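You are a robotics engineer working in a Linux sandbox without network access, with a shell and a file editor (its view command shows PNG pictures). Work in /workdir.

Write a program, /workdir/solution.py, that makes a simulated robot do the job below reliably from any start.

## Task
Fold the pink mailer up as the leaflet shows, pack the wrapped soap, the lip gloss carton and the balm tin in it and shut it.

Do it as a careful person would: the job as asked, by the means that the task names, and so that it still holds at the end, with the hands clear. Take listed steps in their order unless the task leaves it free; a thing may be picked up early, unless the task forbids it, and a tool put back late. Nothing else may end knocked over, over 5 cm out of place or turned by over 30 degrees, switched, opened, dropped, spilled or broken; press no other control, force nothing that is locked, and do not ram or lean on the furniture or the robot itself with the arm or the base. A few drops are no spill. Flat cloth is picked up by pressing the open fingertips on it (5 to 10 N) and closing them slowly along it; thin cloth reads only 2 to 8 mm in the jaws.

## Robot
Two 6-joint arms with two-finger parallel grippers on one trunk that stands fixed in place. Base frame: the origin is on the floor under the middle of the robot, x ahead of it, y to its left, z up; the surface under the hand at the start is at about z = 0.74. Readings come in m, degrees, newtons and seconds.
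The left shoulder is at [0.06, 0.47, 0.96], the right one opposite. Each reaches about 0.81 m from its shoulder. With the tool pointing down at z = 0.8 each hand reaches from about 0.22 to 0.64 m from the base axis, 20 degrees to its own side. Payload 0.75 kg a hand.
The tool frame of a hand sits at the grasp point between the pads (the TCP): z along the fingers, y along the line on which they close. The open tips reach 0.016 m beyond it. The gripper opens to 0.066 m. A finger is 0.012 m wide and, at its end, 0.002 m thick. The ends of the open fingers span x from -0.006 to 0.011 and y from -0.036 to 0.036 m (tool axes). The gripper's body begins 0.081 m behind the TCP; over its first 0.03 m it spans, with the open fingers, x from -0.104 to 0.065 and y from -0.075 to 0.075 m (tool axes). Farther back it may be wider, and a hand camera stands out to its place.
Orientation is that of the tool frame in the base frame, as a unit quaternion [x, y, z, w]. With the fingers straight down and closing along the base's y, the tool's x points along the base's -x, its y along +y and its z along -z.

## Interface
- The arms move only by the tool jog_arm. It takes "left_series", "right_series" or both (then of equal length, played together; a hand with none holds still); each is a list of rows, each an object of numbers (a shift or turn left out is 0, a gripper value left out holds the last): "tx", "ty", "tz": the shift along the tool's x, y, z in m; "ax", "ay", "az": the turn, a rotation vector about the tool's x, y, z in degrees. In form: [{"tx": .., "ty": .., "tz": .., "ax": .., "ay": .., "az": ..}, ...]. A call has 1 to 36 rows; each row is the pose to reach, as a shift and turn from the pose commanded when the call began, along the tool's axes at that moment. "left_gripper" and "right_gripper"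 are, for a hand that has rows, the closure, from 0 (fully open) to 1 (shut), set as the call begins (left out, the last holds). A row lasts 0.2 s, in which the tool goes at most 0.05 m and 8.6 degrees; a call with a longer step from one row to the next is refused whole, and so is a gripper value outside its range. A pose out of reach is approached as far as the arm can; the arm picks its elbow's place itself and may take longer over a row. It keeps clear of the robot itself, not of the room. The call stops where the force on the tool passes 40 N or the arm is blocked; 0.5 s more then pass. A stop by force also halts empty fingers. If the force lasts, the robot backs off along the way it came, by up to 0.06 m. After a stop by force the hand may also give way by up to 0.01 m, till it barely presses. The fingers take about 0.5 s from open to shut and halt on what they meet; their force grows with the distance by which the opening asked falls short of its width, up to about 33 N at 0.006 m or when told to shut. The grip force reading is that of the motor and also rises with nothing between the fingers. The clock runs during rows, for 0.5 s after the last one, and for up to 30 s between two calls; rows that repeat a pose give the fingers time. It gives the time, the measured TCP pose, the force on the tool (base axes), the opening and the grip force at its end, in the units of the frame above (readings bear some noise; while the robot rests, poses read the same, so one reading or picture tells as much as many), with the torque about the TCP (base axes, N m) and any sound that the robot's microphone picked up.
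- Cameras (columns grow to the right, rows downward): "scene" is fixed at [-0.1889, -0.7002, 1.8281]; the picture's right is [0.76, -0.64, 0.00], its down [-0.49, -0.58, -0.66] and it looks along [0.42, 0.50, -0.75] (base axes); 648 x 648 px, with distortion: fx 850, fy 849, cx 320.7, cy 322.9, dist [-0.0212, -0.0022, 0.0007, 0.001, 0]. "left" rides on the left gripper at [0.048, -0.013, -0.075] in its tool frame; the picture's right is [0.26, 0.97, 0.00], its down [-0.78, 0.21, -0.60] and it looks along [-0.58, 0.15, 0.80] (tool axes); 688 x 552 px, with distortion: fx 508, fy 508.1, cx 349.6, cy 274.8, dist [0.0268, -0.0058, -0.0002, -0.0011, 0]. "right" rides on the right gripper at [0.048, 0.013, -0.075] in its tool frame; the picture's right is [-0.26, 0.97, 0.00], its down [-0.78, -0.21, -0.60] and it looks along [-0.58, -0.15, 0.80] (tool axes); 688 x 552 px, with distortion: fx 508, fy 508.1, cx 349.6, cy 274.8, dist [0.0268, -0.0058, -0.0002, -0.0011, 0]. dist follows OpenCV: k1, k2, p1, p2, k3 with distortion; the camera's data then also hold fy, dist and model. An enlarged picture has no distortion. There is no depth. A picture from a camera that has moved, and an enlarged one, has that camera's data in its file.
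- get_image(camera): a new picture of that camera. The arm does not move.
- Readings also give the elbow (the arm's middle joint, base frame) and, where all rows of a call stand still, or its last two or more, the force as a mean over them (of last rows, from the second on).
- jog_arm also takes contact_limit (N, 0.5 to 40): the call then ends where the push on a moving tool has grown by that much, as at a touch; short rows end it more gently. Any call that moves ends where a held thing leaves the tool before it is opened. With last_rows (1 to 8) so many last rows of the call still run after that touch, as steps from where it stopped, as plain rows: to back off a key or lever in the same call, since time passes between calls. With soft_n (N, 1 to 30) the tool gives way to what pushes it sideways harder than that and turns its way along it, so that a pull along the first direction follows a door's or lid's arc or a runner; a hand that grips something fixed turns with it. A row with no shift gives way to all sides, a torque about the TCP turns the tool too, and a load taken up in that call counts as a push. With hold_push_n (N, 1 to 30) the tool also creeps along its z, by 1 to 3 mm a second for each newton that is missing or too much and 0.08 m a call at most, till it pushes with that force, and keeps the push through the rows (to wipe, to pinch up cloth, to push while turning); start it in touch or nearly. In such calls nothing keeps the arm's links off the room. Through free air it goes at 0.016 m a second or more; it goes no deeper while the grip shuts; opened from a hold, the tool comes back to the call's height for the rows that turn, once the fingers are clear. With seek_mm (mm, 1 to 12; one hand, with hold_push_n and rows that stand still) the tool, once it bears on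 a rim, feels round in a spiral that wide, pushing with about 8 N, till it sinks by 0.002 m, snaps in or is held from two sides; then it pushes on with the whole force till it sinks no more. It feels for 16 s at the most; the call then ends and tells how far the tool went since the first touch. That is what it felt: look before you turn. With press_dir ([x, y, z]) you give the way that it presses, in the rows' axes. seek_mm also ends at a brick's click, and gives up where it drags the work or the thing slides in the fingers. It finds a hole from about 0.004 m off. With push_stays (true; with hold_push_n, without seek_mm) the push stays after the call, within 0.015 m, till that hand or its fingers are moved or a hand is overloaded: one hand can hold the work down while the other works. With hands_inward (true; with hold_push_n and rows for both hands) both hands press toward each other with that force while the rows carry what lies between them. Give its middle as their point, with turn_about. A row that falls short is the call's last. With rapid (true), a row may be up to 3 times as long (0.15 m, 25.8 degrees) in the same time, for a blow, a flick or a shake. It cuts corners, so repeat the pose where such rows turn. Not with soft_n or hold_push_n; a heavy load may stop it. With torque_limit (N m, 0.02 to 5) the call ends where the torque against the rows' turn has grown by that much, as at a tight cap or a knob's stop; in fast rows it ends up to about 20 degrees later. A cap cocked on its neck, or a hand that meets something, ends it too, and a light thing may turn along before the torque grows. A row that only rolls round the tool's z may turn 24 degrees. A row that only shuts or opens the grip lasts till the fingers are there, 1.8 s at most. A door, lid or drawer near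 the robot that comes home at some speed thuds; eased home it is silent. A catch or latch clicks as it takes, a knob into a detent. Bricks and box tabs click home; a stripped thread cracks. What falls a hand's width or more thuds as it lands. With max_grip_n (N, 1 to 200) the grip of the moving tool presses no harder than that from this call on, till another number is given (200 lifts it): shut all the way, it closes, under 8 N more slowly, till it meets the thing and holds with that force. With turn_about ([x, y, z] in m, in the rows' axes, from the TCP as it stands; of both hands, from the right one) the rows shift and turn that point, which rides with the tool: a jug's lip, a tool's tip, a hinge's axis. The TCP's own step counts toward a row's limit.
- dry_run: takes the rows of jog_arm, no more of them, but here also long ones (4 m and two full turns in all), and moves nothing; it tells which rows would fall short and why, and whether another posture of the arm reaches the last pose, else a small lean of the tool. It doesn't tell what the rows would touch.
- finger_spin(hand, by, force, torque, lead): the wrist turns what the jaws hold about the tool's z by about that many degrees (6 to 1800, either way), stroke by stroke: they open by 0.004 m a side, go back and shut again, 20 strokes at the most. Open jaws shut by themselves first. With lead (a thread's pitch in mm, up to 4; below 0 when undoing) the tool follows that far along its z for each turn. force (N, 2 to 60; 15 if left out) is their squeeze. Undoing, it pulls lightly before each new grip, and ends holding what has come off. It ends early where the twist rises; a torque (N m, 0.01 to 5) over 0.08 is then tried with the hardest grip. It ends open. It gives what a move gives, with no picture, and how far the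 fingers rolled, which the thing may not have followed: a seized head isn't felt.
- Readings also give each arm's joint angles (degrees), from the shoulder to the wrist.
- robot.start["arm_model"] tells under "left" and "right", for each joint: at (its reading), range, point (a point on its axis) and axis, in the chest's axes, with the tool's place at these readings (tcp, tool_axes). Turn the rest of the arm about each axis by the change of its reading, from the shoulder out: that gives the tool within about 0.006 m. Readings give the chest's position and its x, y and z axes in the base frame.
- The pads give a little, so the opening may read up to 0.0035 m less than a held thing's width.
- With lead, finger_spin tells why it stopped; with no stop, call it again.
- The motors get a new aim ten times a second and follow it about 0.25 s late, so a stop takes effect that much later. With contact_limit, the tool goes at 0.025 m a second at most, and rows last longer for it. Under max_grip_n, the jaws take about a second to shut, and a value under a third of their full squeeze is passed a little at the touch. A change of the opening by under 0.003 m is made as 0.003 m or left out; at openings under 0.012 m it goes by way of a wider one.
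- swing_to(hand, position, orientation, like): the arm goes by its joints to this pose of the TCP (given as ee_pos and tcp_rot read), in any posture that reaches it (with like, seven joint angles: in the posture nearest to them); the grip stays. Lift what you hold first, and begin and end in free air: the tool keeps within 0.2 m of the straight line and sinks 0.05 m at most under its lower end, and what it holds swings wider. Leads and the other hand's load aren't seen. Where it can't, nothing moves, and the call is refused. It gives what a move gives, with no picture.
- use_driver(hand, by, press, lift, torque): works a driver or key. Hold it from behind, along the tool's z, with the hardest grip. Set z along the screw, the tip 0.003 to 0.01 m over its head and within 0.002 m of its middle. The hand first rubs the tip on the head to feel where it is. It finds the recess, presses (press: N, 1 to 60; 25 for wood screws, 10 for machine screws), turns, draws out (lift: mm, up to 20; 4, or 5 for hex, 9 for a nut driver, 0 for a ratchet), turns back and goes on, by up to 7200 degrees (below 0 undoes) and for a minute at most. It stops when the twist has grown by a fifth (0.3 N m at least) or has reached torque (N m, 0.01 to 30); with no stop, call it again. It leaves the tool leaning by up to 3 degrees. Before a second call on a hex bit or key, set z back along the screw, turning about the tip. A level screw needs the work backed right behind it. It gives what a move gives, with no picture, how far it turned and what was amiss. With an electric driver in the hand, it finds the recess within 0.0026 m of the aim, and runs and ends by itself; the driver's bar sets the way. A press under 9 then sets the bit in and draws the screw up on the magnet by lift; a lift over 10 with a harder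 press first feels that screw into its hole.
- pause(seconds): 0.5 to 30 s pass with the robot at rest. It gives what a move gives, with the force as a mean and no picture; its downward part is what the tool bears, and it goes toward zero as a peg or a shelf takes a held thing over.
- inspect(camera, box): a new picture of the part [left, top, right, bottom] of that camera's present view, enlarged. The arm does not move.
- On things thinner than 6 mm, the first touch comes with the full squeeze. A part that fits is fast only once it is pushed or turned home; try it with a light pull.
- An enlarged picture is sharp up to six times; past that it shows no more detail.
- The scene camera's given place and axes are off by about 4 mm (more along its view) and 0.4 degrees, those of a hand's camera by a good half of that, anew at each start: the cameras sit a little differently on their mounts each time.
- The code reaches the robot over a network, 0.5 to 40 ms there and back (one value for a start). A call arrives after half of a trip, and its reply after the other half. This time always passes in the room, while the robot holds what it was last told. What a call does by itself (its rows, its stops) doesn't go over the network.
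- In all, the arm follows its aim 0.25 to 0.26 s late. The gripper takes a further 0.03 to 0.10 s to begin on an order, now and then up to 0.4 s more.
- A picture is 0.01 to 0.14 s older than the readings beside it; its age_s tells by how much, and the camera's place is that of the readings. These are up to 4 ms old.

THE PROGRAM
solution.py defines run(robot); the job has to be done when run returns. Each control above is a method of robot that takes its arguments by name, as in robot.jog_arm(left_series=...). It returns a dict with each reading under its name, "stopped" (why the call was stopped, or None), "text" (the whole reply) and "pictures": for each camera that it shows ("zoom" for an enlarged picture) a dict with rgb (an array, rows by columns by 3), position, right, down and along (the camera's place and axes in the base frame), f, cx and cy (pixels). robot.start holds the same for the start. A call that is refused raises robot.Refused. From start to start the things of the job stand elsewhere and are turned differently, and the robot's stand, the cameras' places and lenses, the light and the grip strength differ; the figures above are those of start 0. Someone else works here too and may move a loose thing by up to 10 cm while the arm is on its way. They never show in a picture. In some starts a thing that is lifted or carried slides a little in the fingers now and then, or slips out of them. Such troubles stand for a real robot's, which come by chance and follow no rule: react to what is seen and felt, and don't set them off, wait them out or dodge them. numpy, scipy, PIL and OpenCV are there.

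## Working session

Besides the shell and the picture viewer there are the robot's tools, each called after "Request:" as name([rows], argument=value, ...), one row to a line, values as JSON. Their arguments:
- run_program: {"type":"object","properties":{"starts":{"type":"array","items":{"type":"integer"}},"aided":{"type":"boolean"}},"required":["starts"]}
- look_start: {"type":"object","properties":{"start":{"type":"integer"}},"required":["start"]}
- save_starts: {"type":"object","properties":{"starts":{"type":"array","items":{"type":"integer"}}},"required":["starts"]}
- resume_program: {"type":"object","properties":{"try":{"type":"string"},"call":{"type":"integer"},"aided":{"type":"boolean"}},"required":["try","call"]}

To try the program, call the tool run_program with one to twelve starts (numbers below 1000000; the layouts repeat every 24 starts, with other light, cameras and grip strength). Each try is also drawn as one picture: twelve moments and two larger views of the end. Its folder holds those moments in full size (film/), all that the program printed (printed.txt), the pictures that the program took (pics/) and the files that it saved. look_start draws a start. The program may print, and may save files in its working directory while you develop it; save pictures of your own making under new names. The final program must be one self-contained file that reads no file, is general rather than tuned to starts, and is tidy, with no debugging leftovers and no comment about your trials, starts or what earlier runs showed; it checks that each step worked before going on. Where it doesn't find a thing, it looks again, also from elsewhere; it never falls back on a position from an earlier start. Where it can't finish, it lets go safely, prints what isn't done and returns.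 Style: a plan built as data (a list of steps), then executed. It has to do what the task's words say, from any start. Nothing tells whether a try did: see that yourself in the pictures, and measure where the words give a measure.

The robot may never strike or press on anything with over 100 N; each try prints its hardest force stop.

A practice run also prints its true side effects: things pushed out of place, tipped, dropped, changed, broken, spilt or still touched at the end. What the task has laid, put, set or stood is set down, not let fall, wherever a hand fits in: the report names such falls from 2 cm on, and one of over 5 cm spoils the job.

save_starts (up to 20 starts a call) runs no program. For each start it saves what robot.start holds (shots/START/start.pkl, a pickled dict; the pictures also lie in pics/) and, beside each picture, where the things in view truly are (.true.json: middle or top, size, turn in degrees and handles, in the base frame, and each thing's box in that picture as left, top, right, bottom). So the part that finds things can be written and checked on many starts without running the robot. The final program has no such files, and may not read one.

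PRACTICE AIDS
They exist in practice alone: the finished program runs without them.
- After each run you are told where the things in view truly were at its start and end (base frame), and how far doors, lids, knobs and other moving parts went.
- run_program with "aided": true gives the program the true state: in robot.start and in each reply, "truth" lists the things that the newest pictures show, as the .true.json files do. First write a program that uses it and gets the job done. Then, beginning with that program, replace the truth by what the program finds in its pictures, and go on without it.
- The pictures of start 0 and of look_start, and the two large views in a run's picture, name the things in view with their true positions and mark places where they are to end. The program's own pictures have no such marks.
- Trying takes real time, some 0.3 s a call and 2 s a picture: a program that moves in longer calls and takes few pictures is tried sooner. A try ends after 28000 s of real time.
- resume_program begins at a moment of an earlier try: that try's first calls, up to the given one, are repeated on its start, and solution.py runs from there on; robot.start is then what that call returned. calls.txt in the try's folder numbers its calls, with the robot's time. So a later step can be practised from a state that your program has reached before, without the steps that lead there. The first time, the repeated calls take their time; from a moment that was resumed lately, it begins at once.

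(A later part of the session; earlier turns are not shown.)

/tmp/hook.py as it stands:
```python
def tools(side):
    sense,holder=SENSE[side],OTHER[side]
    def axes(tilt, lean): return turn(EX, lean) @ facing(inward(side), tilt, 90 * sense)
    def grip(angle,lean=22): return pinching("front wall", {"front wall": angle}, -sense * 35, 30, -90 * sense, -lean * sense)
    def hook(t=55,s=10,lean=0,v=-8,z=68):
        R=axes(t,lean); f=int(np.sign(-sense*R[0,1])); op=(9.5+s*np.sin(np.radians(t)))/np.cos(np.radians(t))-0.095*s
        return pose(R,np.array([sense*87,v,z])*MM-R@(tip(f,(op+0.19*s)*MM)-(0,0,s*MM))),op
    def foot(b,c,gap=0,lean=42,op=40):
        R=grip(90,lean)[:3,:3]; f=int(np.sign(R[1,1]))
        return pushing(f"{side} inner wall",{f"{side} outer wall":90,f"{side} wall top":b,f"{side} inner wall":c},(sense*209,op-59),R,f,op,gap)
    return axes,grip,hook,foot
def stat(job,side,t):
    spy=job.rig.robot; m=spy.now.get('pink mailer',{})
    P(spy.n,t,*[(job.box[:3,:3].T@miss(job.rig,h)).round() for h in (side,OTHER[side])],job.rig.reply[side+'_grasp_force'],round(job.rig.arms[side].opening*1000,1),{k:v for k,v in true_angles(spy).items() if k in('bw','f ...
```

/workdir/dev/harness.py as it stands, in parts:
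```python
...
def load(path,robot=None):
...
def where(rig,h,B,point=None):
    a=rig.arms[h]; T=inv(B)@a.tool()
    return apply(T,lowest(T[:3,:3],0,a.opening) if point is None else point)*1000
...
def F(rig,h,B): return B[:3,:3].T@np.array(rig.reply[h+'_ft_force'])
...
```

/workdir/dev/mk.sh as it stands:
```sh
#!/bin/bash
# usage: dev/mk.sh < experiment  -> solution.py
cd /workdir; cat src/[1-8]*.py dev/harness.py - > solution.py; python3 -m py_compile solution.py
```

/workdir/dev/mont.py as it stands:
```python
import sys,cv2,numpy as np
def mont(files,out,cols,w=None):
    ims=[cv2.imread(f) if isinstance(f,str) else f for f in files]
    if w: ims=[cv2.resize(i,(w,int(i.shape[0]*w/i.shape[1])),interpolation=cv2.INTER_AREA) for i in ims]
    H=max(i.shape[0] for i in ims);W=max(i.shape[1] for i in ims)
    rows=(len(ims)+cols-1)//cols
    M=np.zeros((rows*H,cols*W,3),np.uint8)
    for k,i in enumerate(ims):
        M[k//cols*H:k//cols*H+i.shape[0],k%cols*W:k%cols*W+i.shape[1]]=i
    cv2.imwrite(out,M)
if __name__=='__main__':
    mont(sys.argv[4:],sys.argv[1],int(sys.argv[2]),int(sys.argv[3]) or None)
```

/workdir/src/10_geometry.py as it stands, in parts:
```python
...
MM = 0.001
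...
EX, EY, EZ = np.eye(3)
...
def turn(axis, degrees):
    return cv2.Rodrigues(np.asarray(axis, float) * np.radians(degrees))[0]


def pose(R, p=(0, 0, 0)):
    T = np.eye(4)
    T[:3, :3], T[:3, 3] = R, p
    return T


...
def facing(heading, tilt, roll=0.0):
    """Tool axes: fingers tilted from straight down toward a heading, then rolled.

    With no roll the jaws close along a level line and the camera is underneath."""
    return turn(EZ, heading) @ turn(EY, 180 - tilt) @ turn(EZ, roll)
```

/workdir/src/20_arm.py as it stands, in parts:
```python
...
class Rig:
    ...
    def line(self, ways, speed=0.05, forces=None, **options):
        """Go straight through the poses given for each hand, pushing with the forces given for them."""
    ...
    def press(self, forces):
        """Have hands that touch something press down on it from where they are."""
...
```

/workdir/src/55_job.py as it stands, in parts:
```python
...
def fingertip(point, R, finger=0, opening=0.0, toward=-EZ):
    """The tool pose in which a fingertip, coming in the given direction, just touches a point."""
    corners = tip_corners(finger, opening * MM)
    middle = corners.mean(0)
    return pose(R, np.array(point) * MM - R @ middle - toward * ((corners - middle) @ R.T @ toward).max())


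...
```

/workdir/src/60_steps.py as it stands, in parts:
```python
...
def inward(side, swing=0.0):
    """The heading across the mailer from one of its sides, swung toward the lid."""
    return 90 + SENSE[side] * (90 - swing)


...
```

Request:
resume_program(try="053_start0", call=204, aided=true)

```text
start 0: the program ran to its end; ended at 561 s after 36 calls; force stops 0; side effects: gift front is still touched; gift right roll is still touched; gift right inner is still touched; picture: runs/061_start0/film.png
truly, at the start (base frame, m): pink mailer middle [0.354, 0.098, 0.741], turned -117.0 degrees; wrapped soap middle [0.373, -0.42, 0.755], turned -180.0 degrees; pink mailer inside top [0.357, 0.096, 0.743], turned -117.0 degrees; lip gloss carton middle [0.372, -0.335, 0.755], turned -180.0 degrees; project board middle [0.372, -0.335, 0.743], turned -180.0 degrees; pink mailer right outer wall middle [0.298, -0.014, 0.741], turned to -0.0 degrees (shut 90.0, open 0.0); pink mailer right wall top middle [0.282, -0.045, 0.741], turned to 0.0 degrees (shut 90.0, open 0.0); pink mailer right front ear middle [0.222, 0.034, 0.741], turned to -0.0 degrees (shut 90.0, open 0.0); pink mailer right inner wall middle [0.267, -0.076, 0.741], turned to 0.0 degrees (shut 90.0, open 0.0); pink mailer right back ear middle [0.381, -0.046, 0.741], turned to 0.0 degrees (shut 90.0, open 0.0); pink mailer front wall middle [0.273, 0.138, 0.741], turned to 0.0 degrees (shut 90.0, open 0.0); pink mailer back wall middle [0.435, 0.057, 0.741], turned to -0.0 degrees (shut 90.0, open 0.0); pink mailer right lid wing middle [0.468, -0.077, 0.741], turned to 0.0 degrees (shut 90.0, open 0.0); pink mailer lid middle [0.514, 0.017, 0.741], turned to -0.0 degrees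 (shut 90.0, open 0.0); pink mailer left outer wall middle [0.41, 0.209, 0.741], turned to -0.0 degrees (shut 90.0, open 0.0); pink mailer left front ear middle [0.326, 0.241, 0.741], turned to -0.0 degrees (shut 90.0, open 0.0)
truly, at the end (base frame, m): pink mailer middle [0.37, 0.112, 0.742], turned -88.0 degrees; wrapped soap middle [0.373, -0.42, 0.755], turned -180.0 degrees; pink mailer inside top [0.374, 0.112, 0.743], turned -88.0 degrees; lip gloss carton middle [0.372, -0.335, 0.755], turned -180.0 degrees; balm tin middle [0.372, -0.255, 0.754], turned -180.0 degrees; pink mailer right wall top middle [0.374, 0.007, 0.806], turned to 38.5 degrees (shut 90.0, open 0.0); pink mailer right inner wall middle [0.373, 0.039, 0.803], turned to 74.6 degrees (shut 90.0, open 0.0); pink mailer front wall middle [0.311, 0.11, 0.773], turned to 90.4 degrees (shut 90.0, open 0.0); pink mailer right front ear middle [0.341, 0.02, 0.771], turned to 88.8 degrees (shut 90.0, open 0.0); pink mailer left front ear middle [0.334, 0.2, 0.771], turned to 91.1 degrees (shut 90.0, open 0.0); pink mailer right outer wall middle [0.374, 0.012, 0.772], turned to 77.5 degrees (shut 90.0, open 0.0); pink mailer right back ear middle [0.411, 0.022, 0.775], turned to 87.0 degrees (shut 90.0, open 0.0); pink mailer left back ear middle [0.403, 0.206, 0.775], turned to 85.1 degrees (shut 90.0, open 0.0); pink mailer left outer wall middle [0.365, 0.237, 0.742], turned to 0.3 degrees (shut 90.0, open 0.0); pink mailer right lid wing middle [0.449, 0.01, 0.862], turned to 1.2 degrees (shut 90.0, open 0.0); pink mailer back wall middle [0.433, 0.115, 0.773], turned to 82.4 degrees (shut 90.0, open 0.0)
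truly, parts that move: pink mailer right outer wall turns from 90 (shut) to 0 (open) degrees: -0 at the start, -0.6 to 90.4 on the way, 77.5 at the end; pink mailer right wall top turns from 90 (shut) to 0 (open) degrees: 0 at the start, -0.4 to 69.6 on the way, 38.5 at the end; pink mailer right front ear turns from 90 (shut) to 0 (open) degrees: -0 at the start, -0 to 90 on the way, 88.8 at the end; pink mailer right inner wall turns from 90 (shut) to 0 (open) degrees: 0 at the start, -0.3 to 118.7 on the way, 74.6 at the end; pink mailer right back ear turns from 90 (shut) to 0 (open) degrees: 0 at the start, 0 to 96.8 on the way, 87 at the end; pink mailer front wall turns from 90 (shut) to 0 (open) degrees: 0 at the start, 0 to 92.3 on the way, 90.4 at the end; pink mailer back wall turns from 90 (shut) to 0 (open) degrees: -0 at the start, -0 to 82.7 on the way, 82.4 at the end; pink mailer right lid wing turns from 90 (shut) to 0 (open) degrees: 0 at the start, 0 to 1.2 on the way, 1.2 at the end
#212 90 l:m[-2 -2 -1] op2 r:m[-1 -3  2] op0 box(-2,-4,1,z1,t0) bw=81 fw=92 lbe=85 lfe=91 rbe=88 rfe=89 riw=7 row=83 rwto=8
#219 100 l:m[-4  2 -1] op2 r:m[ 1 -3 -3] op66 box(-5,2,1,z0,t0) rbe=97 riw=36 row=90 rwto=70
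STOP 224 stopped in row 2 (right hand): the held thing left the tool; the commanded pose is now the
#228 comb l:m[-3  2 -2] op2 r:m[-6 -5  4] op8 box(-4,3,2,z0,t0) bw=82 rbe=90 riw=119 rwto=61
228 comb [-6. -5.  4.] [-3.  2. -2.] 8.7 8.5 {'riw': 118.7, 'row': 90.4, 'rwto': 60.9, 'fw': 90.5, 'bw': 81.6} [0.372, 0.115, 0.741] -86.0
229 (5, 6, array([85., 29., 29.])) [-6. -4.  6.] [-3.  2. -2.] 8.8 8.8 {'riw': 118.7, 'row': 90.4, 'rwto': 60.9, 'fw': 90.5, 'bw': 81.8} [0.372, 0.115, 0.741] -86.0
230 (10, 8, array([85., 30., 24.])) [-6. -3.  6.] [-3.  2. -2.] 9.1 8.8 {'riw': 118.6, 'row': 90.4, 'rwto': 61.1, 'fw': 90.5, 'bw': 81.9} [0.372, 0.115, 0.741] -86.0
231 (14, 10, array([85., 31., 20.])) [-6. -2.  6.] [-3.  2. -2.] 9.1 8.8 {'row': 90.4, 'riw': 118.4, 'rwto': 61.2, 'fw': 90.5, 'bw': 82.0} [0.372, 0.115, 0.741] -86.0
232 (17, 12, array([85., 31., 15.])) [-6. -2.  4.] [-3.  2. -2.] 9.1 8.8 {'row': 90.4, 'riw': 118.3, 'rwto': 61.4, 'fw': 90.5, 'bw': 82.0} [0.372, 0.115, 0.741] -86.0
233 (17, 18, array([85., 31., 15.])) [-6. -1.  4.] [-3.  3. -2.] 8.9 8.8 {'row': 90.3, 'riw': 117.4, 'rwto': 62.3, 'fw': 90.6, 'bw': 82.2} [0.372, 0.115, 0.741] -86.0
234 (17, 24, array([85., 31., 15.])) [-6. -2.  4.] [-3.  3. -2.] 9.3 8.8 {'row': 90.2, 'riw': 115.4, 'rwto': 64.4, 'fw': 90.6, 'bw': 82.4} [0.372, 0.115, 0.741] -86.0
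235 (17, 30, array([85., 31., 14.])) [-6. -2.  3.] [-3.  3. -2.] 9.1 8.8 {'row': 90.1, 'riw': 113.0, 'rwto': 67.0, 'fw': 90.6, 'bw': 82.5} [0.372, 0.115, 0.741] -86.0
#240 end ([0.37, 0.112, 0.742], -88.0, 0) bw=82 fw=90 lbe=85 lfe=91 rbe=87 rfe=89 riw=75 rlwi=1 row=78 rwto=38
```

```bash
cd /workdir; python3 dev/mont.py /tmp/m.png 2 600 $(ls runs/061_start0/pics/*zoom.png | tail -1) $(ls runs/061_start0/pics/*left.png | tail -1); dev/mk.sh < <(cat /tmp/hook.py; cat <<'E'
def run(robot):
    spy,job=load('061_start0/ck_a.pkl',robot)
    side='right'; sense=1
    def st(t): stat(job,side,(t,where(job.rig,side,job.box).round(),F(job.rig,side,job.box).round()))
    def astride(opening, height, tilt=0, du=-5.5):
        R=turn(EX, 43) @ facing(inward(side), 0, -90 * sense)
        T=fingertip((sense * (96.5+du - opening / 2), 34, height), R)
        c=np.array([sense*(91+du),0,height])*MM; Q=turn(EY,-sense*tilt)
        return pose(Q,c-Q@c)@T
    job.line(side,astride(18,22),opening=18,forces=-3*EZ,wait=1); st('open')
    job.line(side,astride(18,12),forces=-8*EZ,wait=1,speed=0.03); st('palm')
    job.line(side,astride(11,12),opening=0,max_grip_n=8,wait=5); st('shut')
    for tilt,f in ((0,14),(2,14),(4,20),(4,26),(4,32),(7,32)):
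        job.line(side,astride(11,13,tilt),forces=-f*EZ,speed=0.02,wait=2); st((tilt,f))
        if job.rig.clicks: break
E
)
```

```text
(no output)
```

Request:
resume_program(try="061_start0", call=228, aided=true)

```text
start 0: the program ran to its end; ended at 560 s after 9 calls; force stops 0; side effects: gift front is still touched; gift right side is still touched; gift right inner is still touched; gift right roll is still touched; picture: runs/062_start0/film.png
truly, at the start (base frame, m): pink mailer middle [0.354, 0.098, 0.741], turned -117.0 degrees; wrapped soap middle [0.373, -0.42, 0.755], turned -180.0 degrees; pink mailer inside top [0.357, 0.096, 0.743], turned -117.0 degrees; lip gloss carton middle [0.372, -0.335, 0.755], turned -180.0 degrees; project board middle [0.372, -0.335, 0.743], turned -180.0 degrees; pink mailer right outer wall middle [0.298, -0.014, 0.741], turned to -0.0 degrees (shut 90.0, open 0.0); pink mailer right wall top middle [0.282, -0.045, 0.741], turned to 0.0 degrees (shut 90.0, open 0.0); pink mailer right front ear middle [0.222, 0.034, 0.741], turned to -0.0 degrees (shut 90.0, open 0.0); pink mailer right inner wall middle [0.267, -0.076, 0.741], turned to 0.0 degrees (shut 90.0, open 0.0); pink mailer right back ear middle [0.381, -0.046, 0.741], turned to 0.0 degrees (shut 90.0, open 0.0); pink mailer front wall middle [0.273, 0.138, 0.741], turned to 0.0 degrees (shut 90.0, open 0.0); pink mailer back wall middle [0.435, 0.057, 0.741], turned to -0.0 degrees (shut 90.0, open 0.0); pink mailer right lid wing middle [0.468, -0.077, 0.741], turned to 0.0 degrees (shut 90.0, open 0.0); pink mailer lid middle [0.514, 0.017, 0.741], turned to -0.0 degrees (shut 90.0, open 0.0); pink mailer left outer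 wall middle [0.41, 0.209, 0.741], turned to -0.0 degrees (shut 90.0, open 0.0); pink mailer left front ear middle [0.326, 0.241, 0.741], turned to -0.0 degrees (shut 90.0, open 0.0)
truly, at the end (base frame, m): pink mailer middle [0.372, 0.115, 0.741], turned -86.0 degrees; wrapped soap middle [0.373, -0.42, 0.755], turned -180.0 degrees; lip gloss carton middle [0.372, -0.335, 0.755], turned -180.0 degrees; balm tin middle [0.372, -0.255, 0.754], turned -180.0 degrees; pink mailer right outer wall middle [0.379, 0.022, 0.773], turned to 90.4 degrees (shut 90.0, open 0.0); pink mailer right inner wall middle [0.378, 0.029, 0.776], turned to 109.1 degrees (shut 90.0, open 0.0); pink mailer right wall top middle [0.378, 0.026, 0.806], turned to 71.0 degrees (shut 90.0, open 0.0); pink mailer front wall middle [0.314, 0.111, 0.773], turned to 90.7 degrees (shut 90.0, open 0.0); pink mailer left front ear middle [0.334, 0.202, 0.771], turned to 91.1 degrees (shut 90.0, open 0.0); pink mailer back wall middle [0.435, 0.12, 0.773], turned to 82.9 degrees (shut 90.0, open 0.0); pink mailer left back ear middle [0.402, 0.21, 0.775], turned to 85.1 degrees (shut 90.0, open 0.0); pink mailer left outer wall middle [0.363, 0.24, 0.742], turned to 0.2 degrees (shut 90.0, open 0.0); pink mailer right lid wing middle [0.453, 0.015, 0.862], turned to 1.2 degrees (shut 90.0, open 0.0); pink mailer left wall top middle [0.361, 0.275, 0.742], turned to 1.1 degrees (shut 90.0, open 0.0); pink mailer lid middle [0.446, 0.12, 0.861], turned to 0.1 degrees (shut 90.0, open 0.0); pink mailer left inner wall middle [0.358, 0.309, 0.743], turned to 1.0 degrees (shut 90.0, open 0.0)
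truly, parts that move: pink mailer right outer wall turns from 90 (shut) to 0 (open) degrees: -0 at the start, -0.6 to 90.4 on the way, 90.4 at the end; pink mailer right wall top turns from 90 (shut) to 0 (open) degrees: 0 at the start, -0.4 to 71 on the way, 71 at the end; pink mailer right front ear turns from 90 (shut) to 0 (open) degrees: -0 at the start, -0 to 90 on the way, 89.9 at the end; pink mailer right inner wall turns from 90 (shut) to 0 (open) degrees: 0 at the start, -0.3 to 118.7 on the way, 109.1 at the end; pink mailer right back ear turns from 90 (shut) to 0 (open) degrees: 0 at the start, 0 to 96.8 on the way, 90 at the end; pink mailer front wall turns from 90 (shut) to 0 (open) degrees: 0 at the start, 0 to 92.3 on the way, 90.7 at the end; pink mailer back wall turns from 90 (shut) to 0 (open) degrees: -0 at the start, -0 to 82.9 on the way, 82.9 at the end; pink mailer right lid wing turns from 90 (shut) to 0 (open) degrees: 0 at the start, 0 to 1.2 on the way, 1.2 at the end
229 ('open', array([82., 29., 21.]), array([18., -7.,  7.])) [-0. -2. -1.] [-3.  2. -1.] 0.7 17.7 {'riw': 112.6, 'row': 89.7, 'rwto': 56.9, 'fw': 90.6, 'bw': 81.8} [0.372, 0.115, 0.741] -86.0
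230 ('palm', array([81., 28., 14.]), array([18., -9., 16.])) [-1. -2.  2.] [-3.  2. -2.] 1.9 18.2 {'row': 90.4, 'riw': 108.9, 'rwto': 61.2, 'fw': 90.6, 'bw': 82.0} [0.372, 0.115, 0.741] -86.0
231 ('shut', array([85., 29., 14.]), array([-4.,  2., -2.])) [-1. -1.  2.] [-2.  3. -2.] 13.3 8.5 {'row': 90.3, 'riw': 116.3, 'rwto': 63.4, 'fw': 90.6, 'bw': 82.3} [0.372, 0.115, 0.741] -86.0
232 ((0, 14), array([85., 29., 14.]), array([-9.,  4.,  0.])) [-0. -1.  1.] [-2.  3. -2.] 13.2 8.5 {'row': 90.2, 'riw': 116.3, 'rwto': 63.5, 'fw': 90.6, 'bw': 82.4} [0.372, 0.115, 0.741] -86.0
233 ((2, 14), array([83., 29., 14.]), array([15., -5., 17.])) [-0. -1.  1.] [-2.  3. -2.] 13.7 8.8 {'row': 90.4, 'riw': 113.6, 'rwto': 66.3, 'fw': 90.6, 'bw': 82.5} [0.372, 0.115, 0.741] -86.0
234 ((4, 20), array([80., 29., 13.]), array([16., -6., 21.])) [-0. -1.  1.] [-2.  3. -2.] 14.2 9.0 {'row': 90.4, 'riw': 112.4, 'rwto': 67.5, 'fw': 90.6, 'bw': 82.7} [0.372, 0.115, 0.741] -86.0
235 ((4, 26), array([80., 29., 13.]), array([15., -6., 26.])) [-0. -1.  1.] [-2.  3. -2.] 14.9 9.0 {'row': 90.4, 'riw': 112.0, 'rwto': 68.0, 'fw': 90.6, 'bw': 82.7} [0.372, 0.115, 0.741] -86.0
236 ((4, 32), array([80., 29., 13.]), array([15., -5., 29.])) [-0. -1.  0.] [-2.  3. -2.] 14.9 9.0 {'row': 90.4, 'riw': 110.3, 'rwto': 69.7, 'fw': 90.7, 'bw': 82.8} [0.372, 0.115, 0.741] -86.0
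237 ((7, 32), array([80., 29., 12.]), array([20., -7., 30.])) [ 0. -1. -0.] [-2.  3. -2.] 16.9 9.5 {'row': 90.4, 'riw': 109.1, 'rwto': 71.0, 'fw': 90.7, 'bw': 82.9} [0.372, 0.115, 0.741] -86.0
```

View /tmp/m.png

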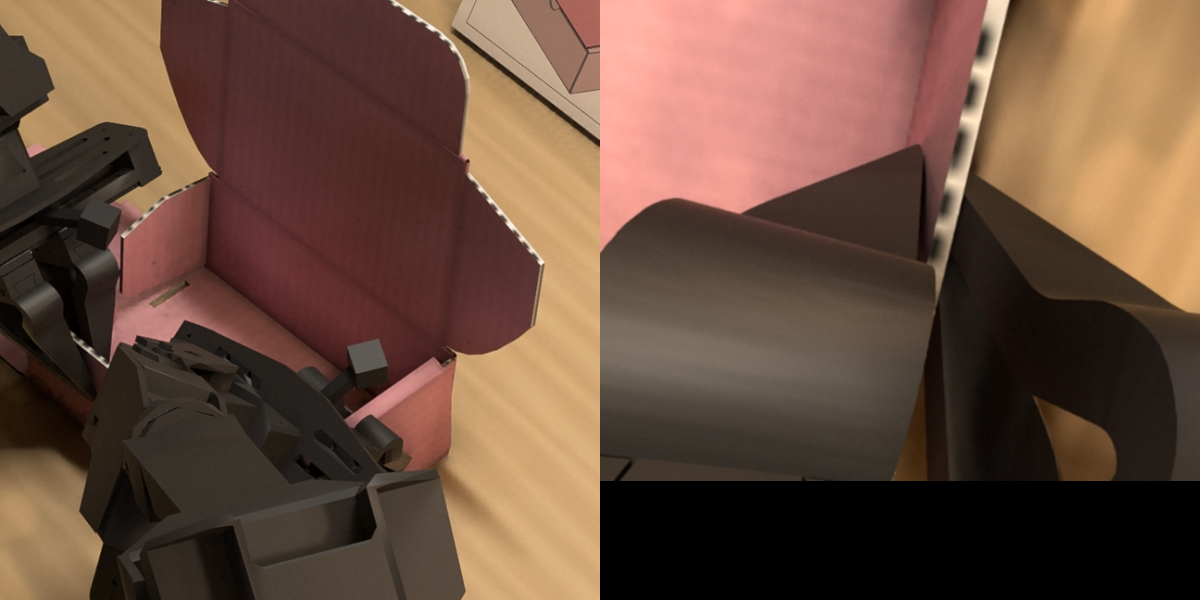

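```bash
cd /workdir; dev/mk.sh < <(cat /tmp/hook.py; cat <<'E'
def run(robot):
    spy,job=load('061_start0/ck_a.pkl',robot)
    side='right'; sense=1
    def st(t): stat(job,side,(t,where(job.rig,side,job.box).round(),F(job.rig,side,job.box).round()))
    def astride(opening, height, v, lean, du=-5.5):
        R=turn(EX, lean) @ facing(inward(side), 0, -90 * sense)
        return fingertip((sense * (96.5+du - opening / 2), v, height), R)
    job.line(side,astride(20,30,34,43),opening=20,forces=-0*EZ,wait=1)
    for v,lean in ((50,43),(50,34),(42,52)):
        job.line(side,astride(20,36,v,lean),forces=-0*EZ)
        job.line(side,astride(20,8,v,lean),forces=-5*EZ,wait=1,speed=0.03); st((v,lean,5))
        job.rig.press({side:15}); st((v,lean,15))
E
)
```

```text
(no output)
```

Request:
resume_program(try="061_start0", call=228, aided=true)

```text
start 0: the program ran to its end; ended at 568 s after 16 calls; force stops 1, the hardest at 40 N; side effects: gift front is still touched; gift right side is still touched; gift right inner is still touched; gift right roll is still touched; picture: runs/063_start0/film.png
truly, at the start (base frame, m): pink mailer middle [0.354, 0.098, 0.741], turned -117.0 degrees; wrapped soap middle [0.373, -0.42, 0.755], turned -180.0 degrees; pink mailer inside top [0.357, 0.096, 0.743], turned -117.0 degrees; lip gloss carton middle [0.372, -0.335, 0.755], turned -180.0 degrees; project board middle [0.372, -0.335, 0.743], turned -180.0 degrees; pink mailer right outer wall middle [0.298, -0.014, 0.741], turned to -0.0 degrees (shut 90.0, open 0.0); pink mailer right wall top middle [0.282, -0.045, 0.741], turned to 0.0 degrees (shut 90.0, open 0.0); pink mailer right front ear middle [0.222, 0.034, 0.741], turned to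 -0.0 degrees (shut 90.0, open 0.0); pink mailer right inner wall middle [0.267, -0.076, 0.741], turned to 0.0 degrees (shut 90.0, open 0.0); pink mailer right back ear middle [0.381, -0.046, 0.741], turned to 0.0 degrees (shut 90.0, open 0.0); pink mailer front wall middle [0.273, 0.138, 0.741], turned to 0.0 degrees (shut 90.0, open 0.0); pink mailer back wall middle [0.435, 0.057, 0.741], turned to -0.0 degrees (shut 90.0, open 0.0); pink mailer right lid wing middle [0.468, -0.077, 0.741], turned to 0.0 degrees (shut 90.0, open 0.0); pink mailer lid middle [0.514, 0.017, 0.741], turned to -0.0 degrees (shut 90.0, open 0.0); pink mailer left outer wall middle [0.41, 0.209, 0.741], turned to -0.0 degrees (shut 90.0, open 0.0); pink mailer left front ear middle [0.326, 0.241, 0.741], turned to -0.0 degrees (shut 90.0, open 0.0)
truly, at the end (base frame, m): pink mailer middle [0.374, 0.115, 0.741], turned -85.0 degrees; wrapped soap middle [0.373, -0.42, 0.755], turned -180.0 degrees; lip gloss carton middle [0.372, -0.335, 0.755], turned -180.0 degrees; balm tin middle [0.372, -0.255, 0.754], turned -180.0 degrees; pink mailer right inner wall middle [0.38, 0.036, 0.777], turned to 97.4 degrees (shut 90.0, open 0.0); pink mailer right outer wall middle [0.382, 0.022, 0.773], turned to 90.0 degrees (shut 90.0, open 0.0); pink mailer right wall top middle [0.381, 0.025, 0.806], turned to 68.2 degrees (shut 90.0, open 0.0); pink mailer front wall middle [0.315, 0.11, 0.773], turned to 90.2 degrees (shut 90.0, open 0.0); pink mailer back wall middle [0.437, 0.12, 0.773], turned to 82.7 degrees (shut 90.0, open 0.0); pink mailer right lid wing middle [0.456, 0.015, 0.862], turned to 1.2 degrees (shut 90.0, open 0.0); pink mailer left back ear middle [0.404, 0.209, 0.775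], turned to 85.1 degrees (shut 90.0, open 0.0); pink mailer left outer wall middle [0.364, 0.239, 0.742], turned to 0.3 degrees (shut 90.0, open 0.0); pink mailer lid middle [0.448, 0.121, 0.861], turned to -0.0 degrees (shut 90.0, open 0.0); pink mailer left wall top middle [0.361, 0.274, 0.742], turned to 1.1 degrees (shut 90.0, open 0.0); pink mailer left inner wall middle [0.359, 0.308, 0.743], turned to 1.0 degrees (shut 90.0, open 0.0); pink mailer left lid wing middle [0.442, 0.226, 0.861], turned to -4.6 degrees (shut 90.0, open 0.0)
truly, parts that move: pink mailer right outer wall turns from 90 (shut) to 0 (open) degrees: -0 at the start, -0 to 90.4 on the way, 90 at the end; pink mailer right wall top turns from 90 (shut) to 0 (open) degrees: 0 at the start, 0 to 70.8 on the way, 68.2 at the end; pink mailer right front ear turns from 90 (shut) to 0 (open) degrees: -0 at the start, -0 to -0 on the way, -0 at the end; pink mailer right inner wall turns from 90 (shut) to 0 (open) degrees: 0 at the start, 0 to 118.7 on the way, 97.4 at the end; pink mailer right back ear turns from 90 (shut) to 0 (open) degrees: 0 at the start, 0 to 0 on the way, 0 at the end; pink mailer front wall turns from 90 (shut) to 0 (open) degrees: 0 at the start, 0 to 91.4 on the way, 90.2 at the end; pink mailer back wall turns from 90 (shut) to 0 (open) degrees: -0 at the start, -0 to 82.7 on the way, 82.7 at the end; pink mailer right lid wing turns from 90 (shut) to 0 (open) degrees: 0 at the start, 0 to 1.2 on the way, 1.2 at the end
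231 ((50, 43, 5), array([78., 47., 18.]), array([ 21., -12.,  19.])) [-3.  0. 10.] [-3.  3. -2.] 4.2 20.8 {'riw': 103.8, 'row': 90.4, 'fw': 90.3, 'rwto': 62.8, 'bw': 81.9} [0.373, 0.116, 0.741] -86.0
STOP 232 stopped in row 5 (right hand): the held thing left the tool; the commanded pose is now the
235 ((50, 43, 15), array([80., 45., 15.]), array([ 7., -4., 15.])) [-1. -1. -3.] [-2.  4. -2.] 0.2 20.0 {'riw': 98.4, 'row': 89.5, 'fw': 90.2, 'rwto': 70.8, 'bw': 82.3} [0.374, 0.115, 0.741] -86.0
237 ((50, 34, 5), array([82., 46.,  5.]), array([17., -9.,  7.])) [ 1.  0. -3.] [-2.  4. -2.] 0.3 19.8 {'row': 89.7, 'riw': 109.7, 'fw': 90.1, 'rwto': 62.9, 'bw': 82.2} [0.374, 0.115, 0.741] -86.0
238 ((50, 34, 15), array([81., 46.,  4.]), array([14., -8., 16.])) [-0.  0. -2.] [-2.  4. -2.] 0.0 19.5 {'row': 90.4, 'riw': 105.4, 'fw': 90.1, 'rwto': 65.8, 'bw': 82.3} [0.374, 0.115, 0.741] -86.0
STOP 240 stopped in row 7 (right hand): the force on the tool passed its limit at 40 N (the reading
243 ((42, 52, 5), array([80., 43., 27.]), array([-0.,  0., -2.])) [0. 0. 0.] [-1.  4. -2.] 1.6 20.0 {'riw': 99.5, 'row': 90.4, 'rwto': 65.7, 'fw': 90.3, 'bw': 82.7} [0.374, 0.115, 0.742] -85.0
244 ((42, 52, 15), array([80., 43., 27.]), array([-8.,  3.,  8.])) [ 1.  0. -1.] [-1.  4. -2.] 1.2 20.0 {'riw': 97.4, 'row': 90.0, 'rwto': 68.2, 'fw': 90.2, 'bw': 82.7} [0.374, 0.115, 0.741] -85.0
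```

```bash
cd /workdir; ls; wc -l src/* dev/*
```

```text
__pycache__
dev
out
pics
runs
shots
solution.py
src
start0
    96 src/10_geometry.py
   320 src/20_arm.py
    90 src/30_camera.py
   125 src/40_blank.py
    46 src/45_mailer.py
    70 src/47_ways.py
    57 src/50_survey.py
   153 src/55_job.py
   414 src/60_steps.py
   121 dev/base0.py
    81 dev/coll.py
    51 dev/dry.py
   247 dev/harness.py
    17 dev/lib.py
     3 dev/mk.sh
    12 dev/mont.py
    18 dev/plot.py
    19 dev/rect.py
    66 dev/vis0.py
  2006 total
```

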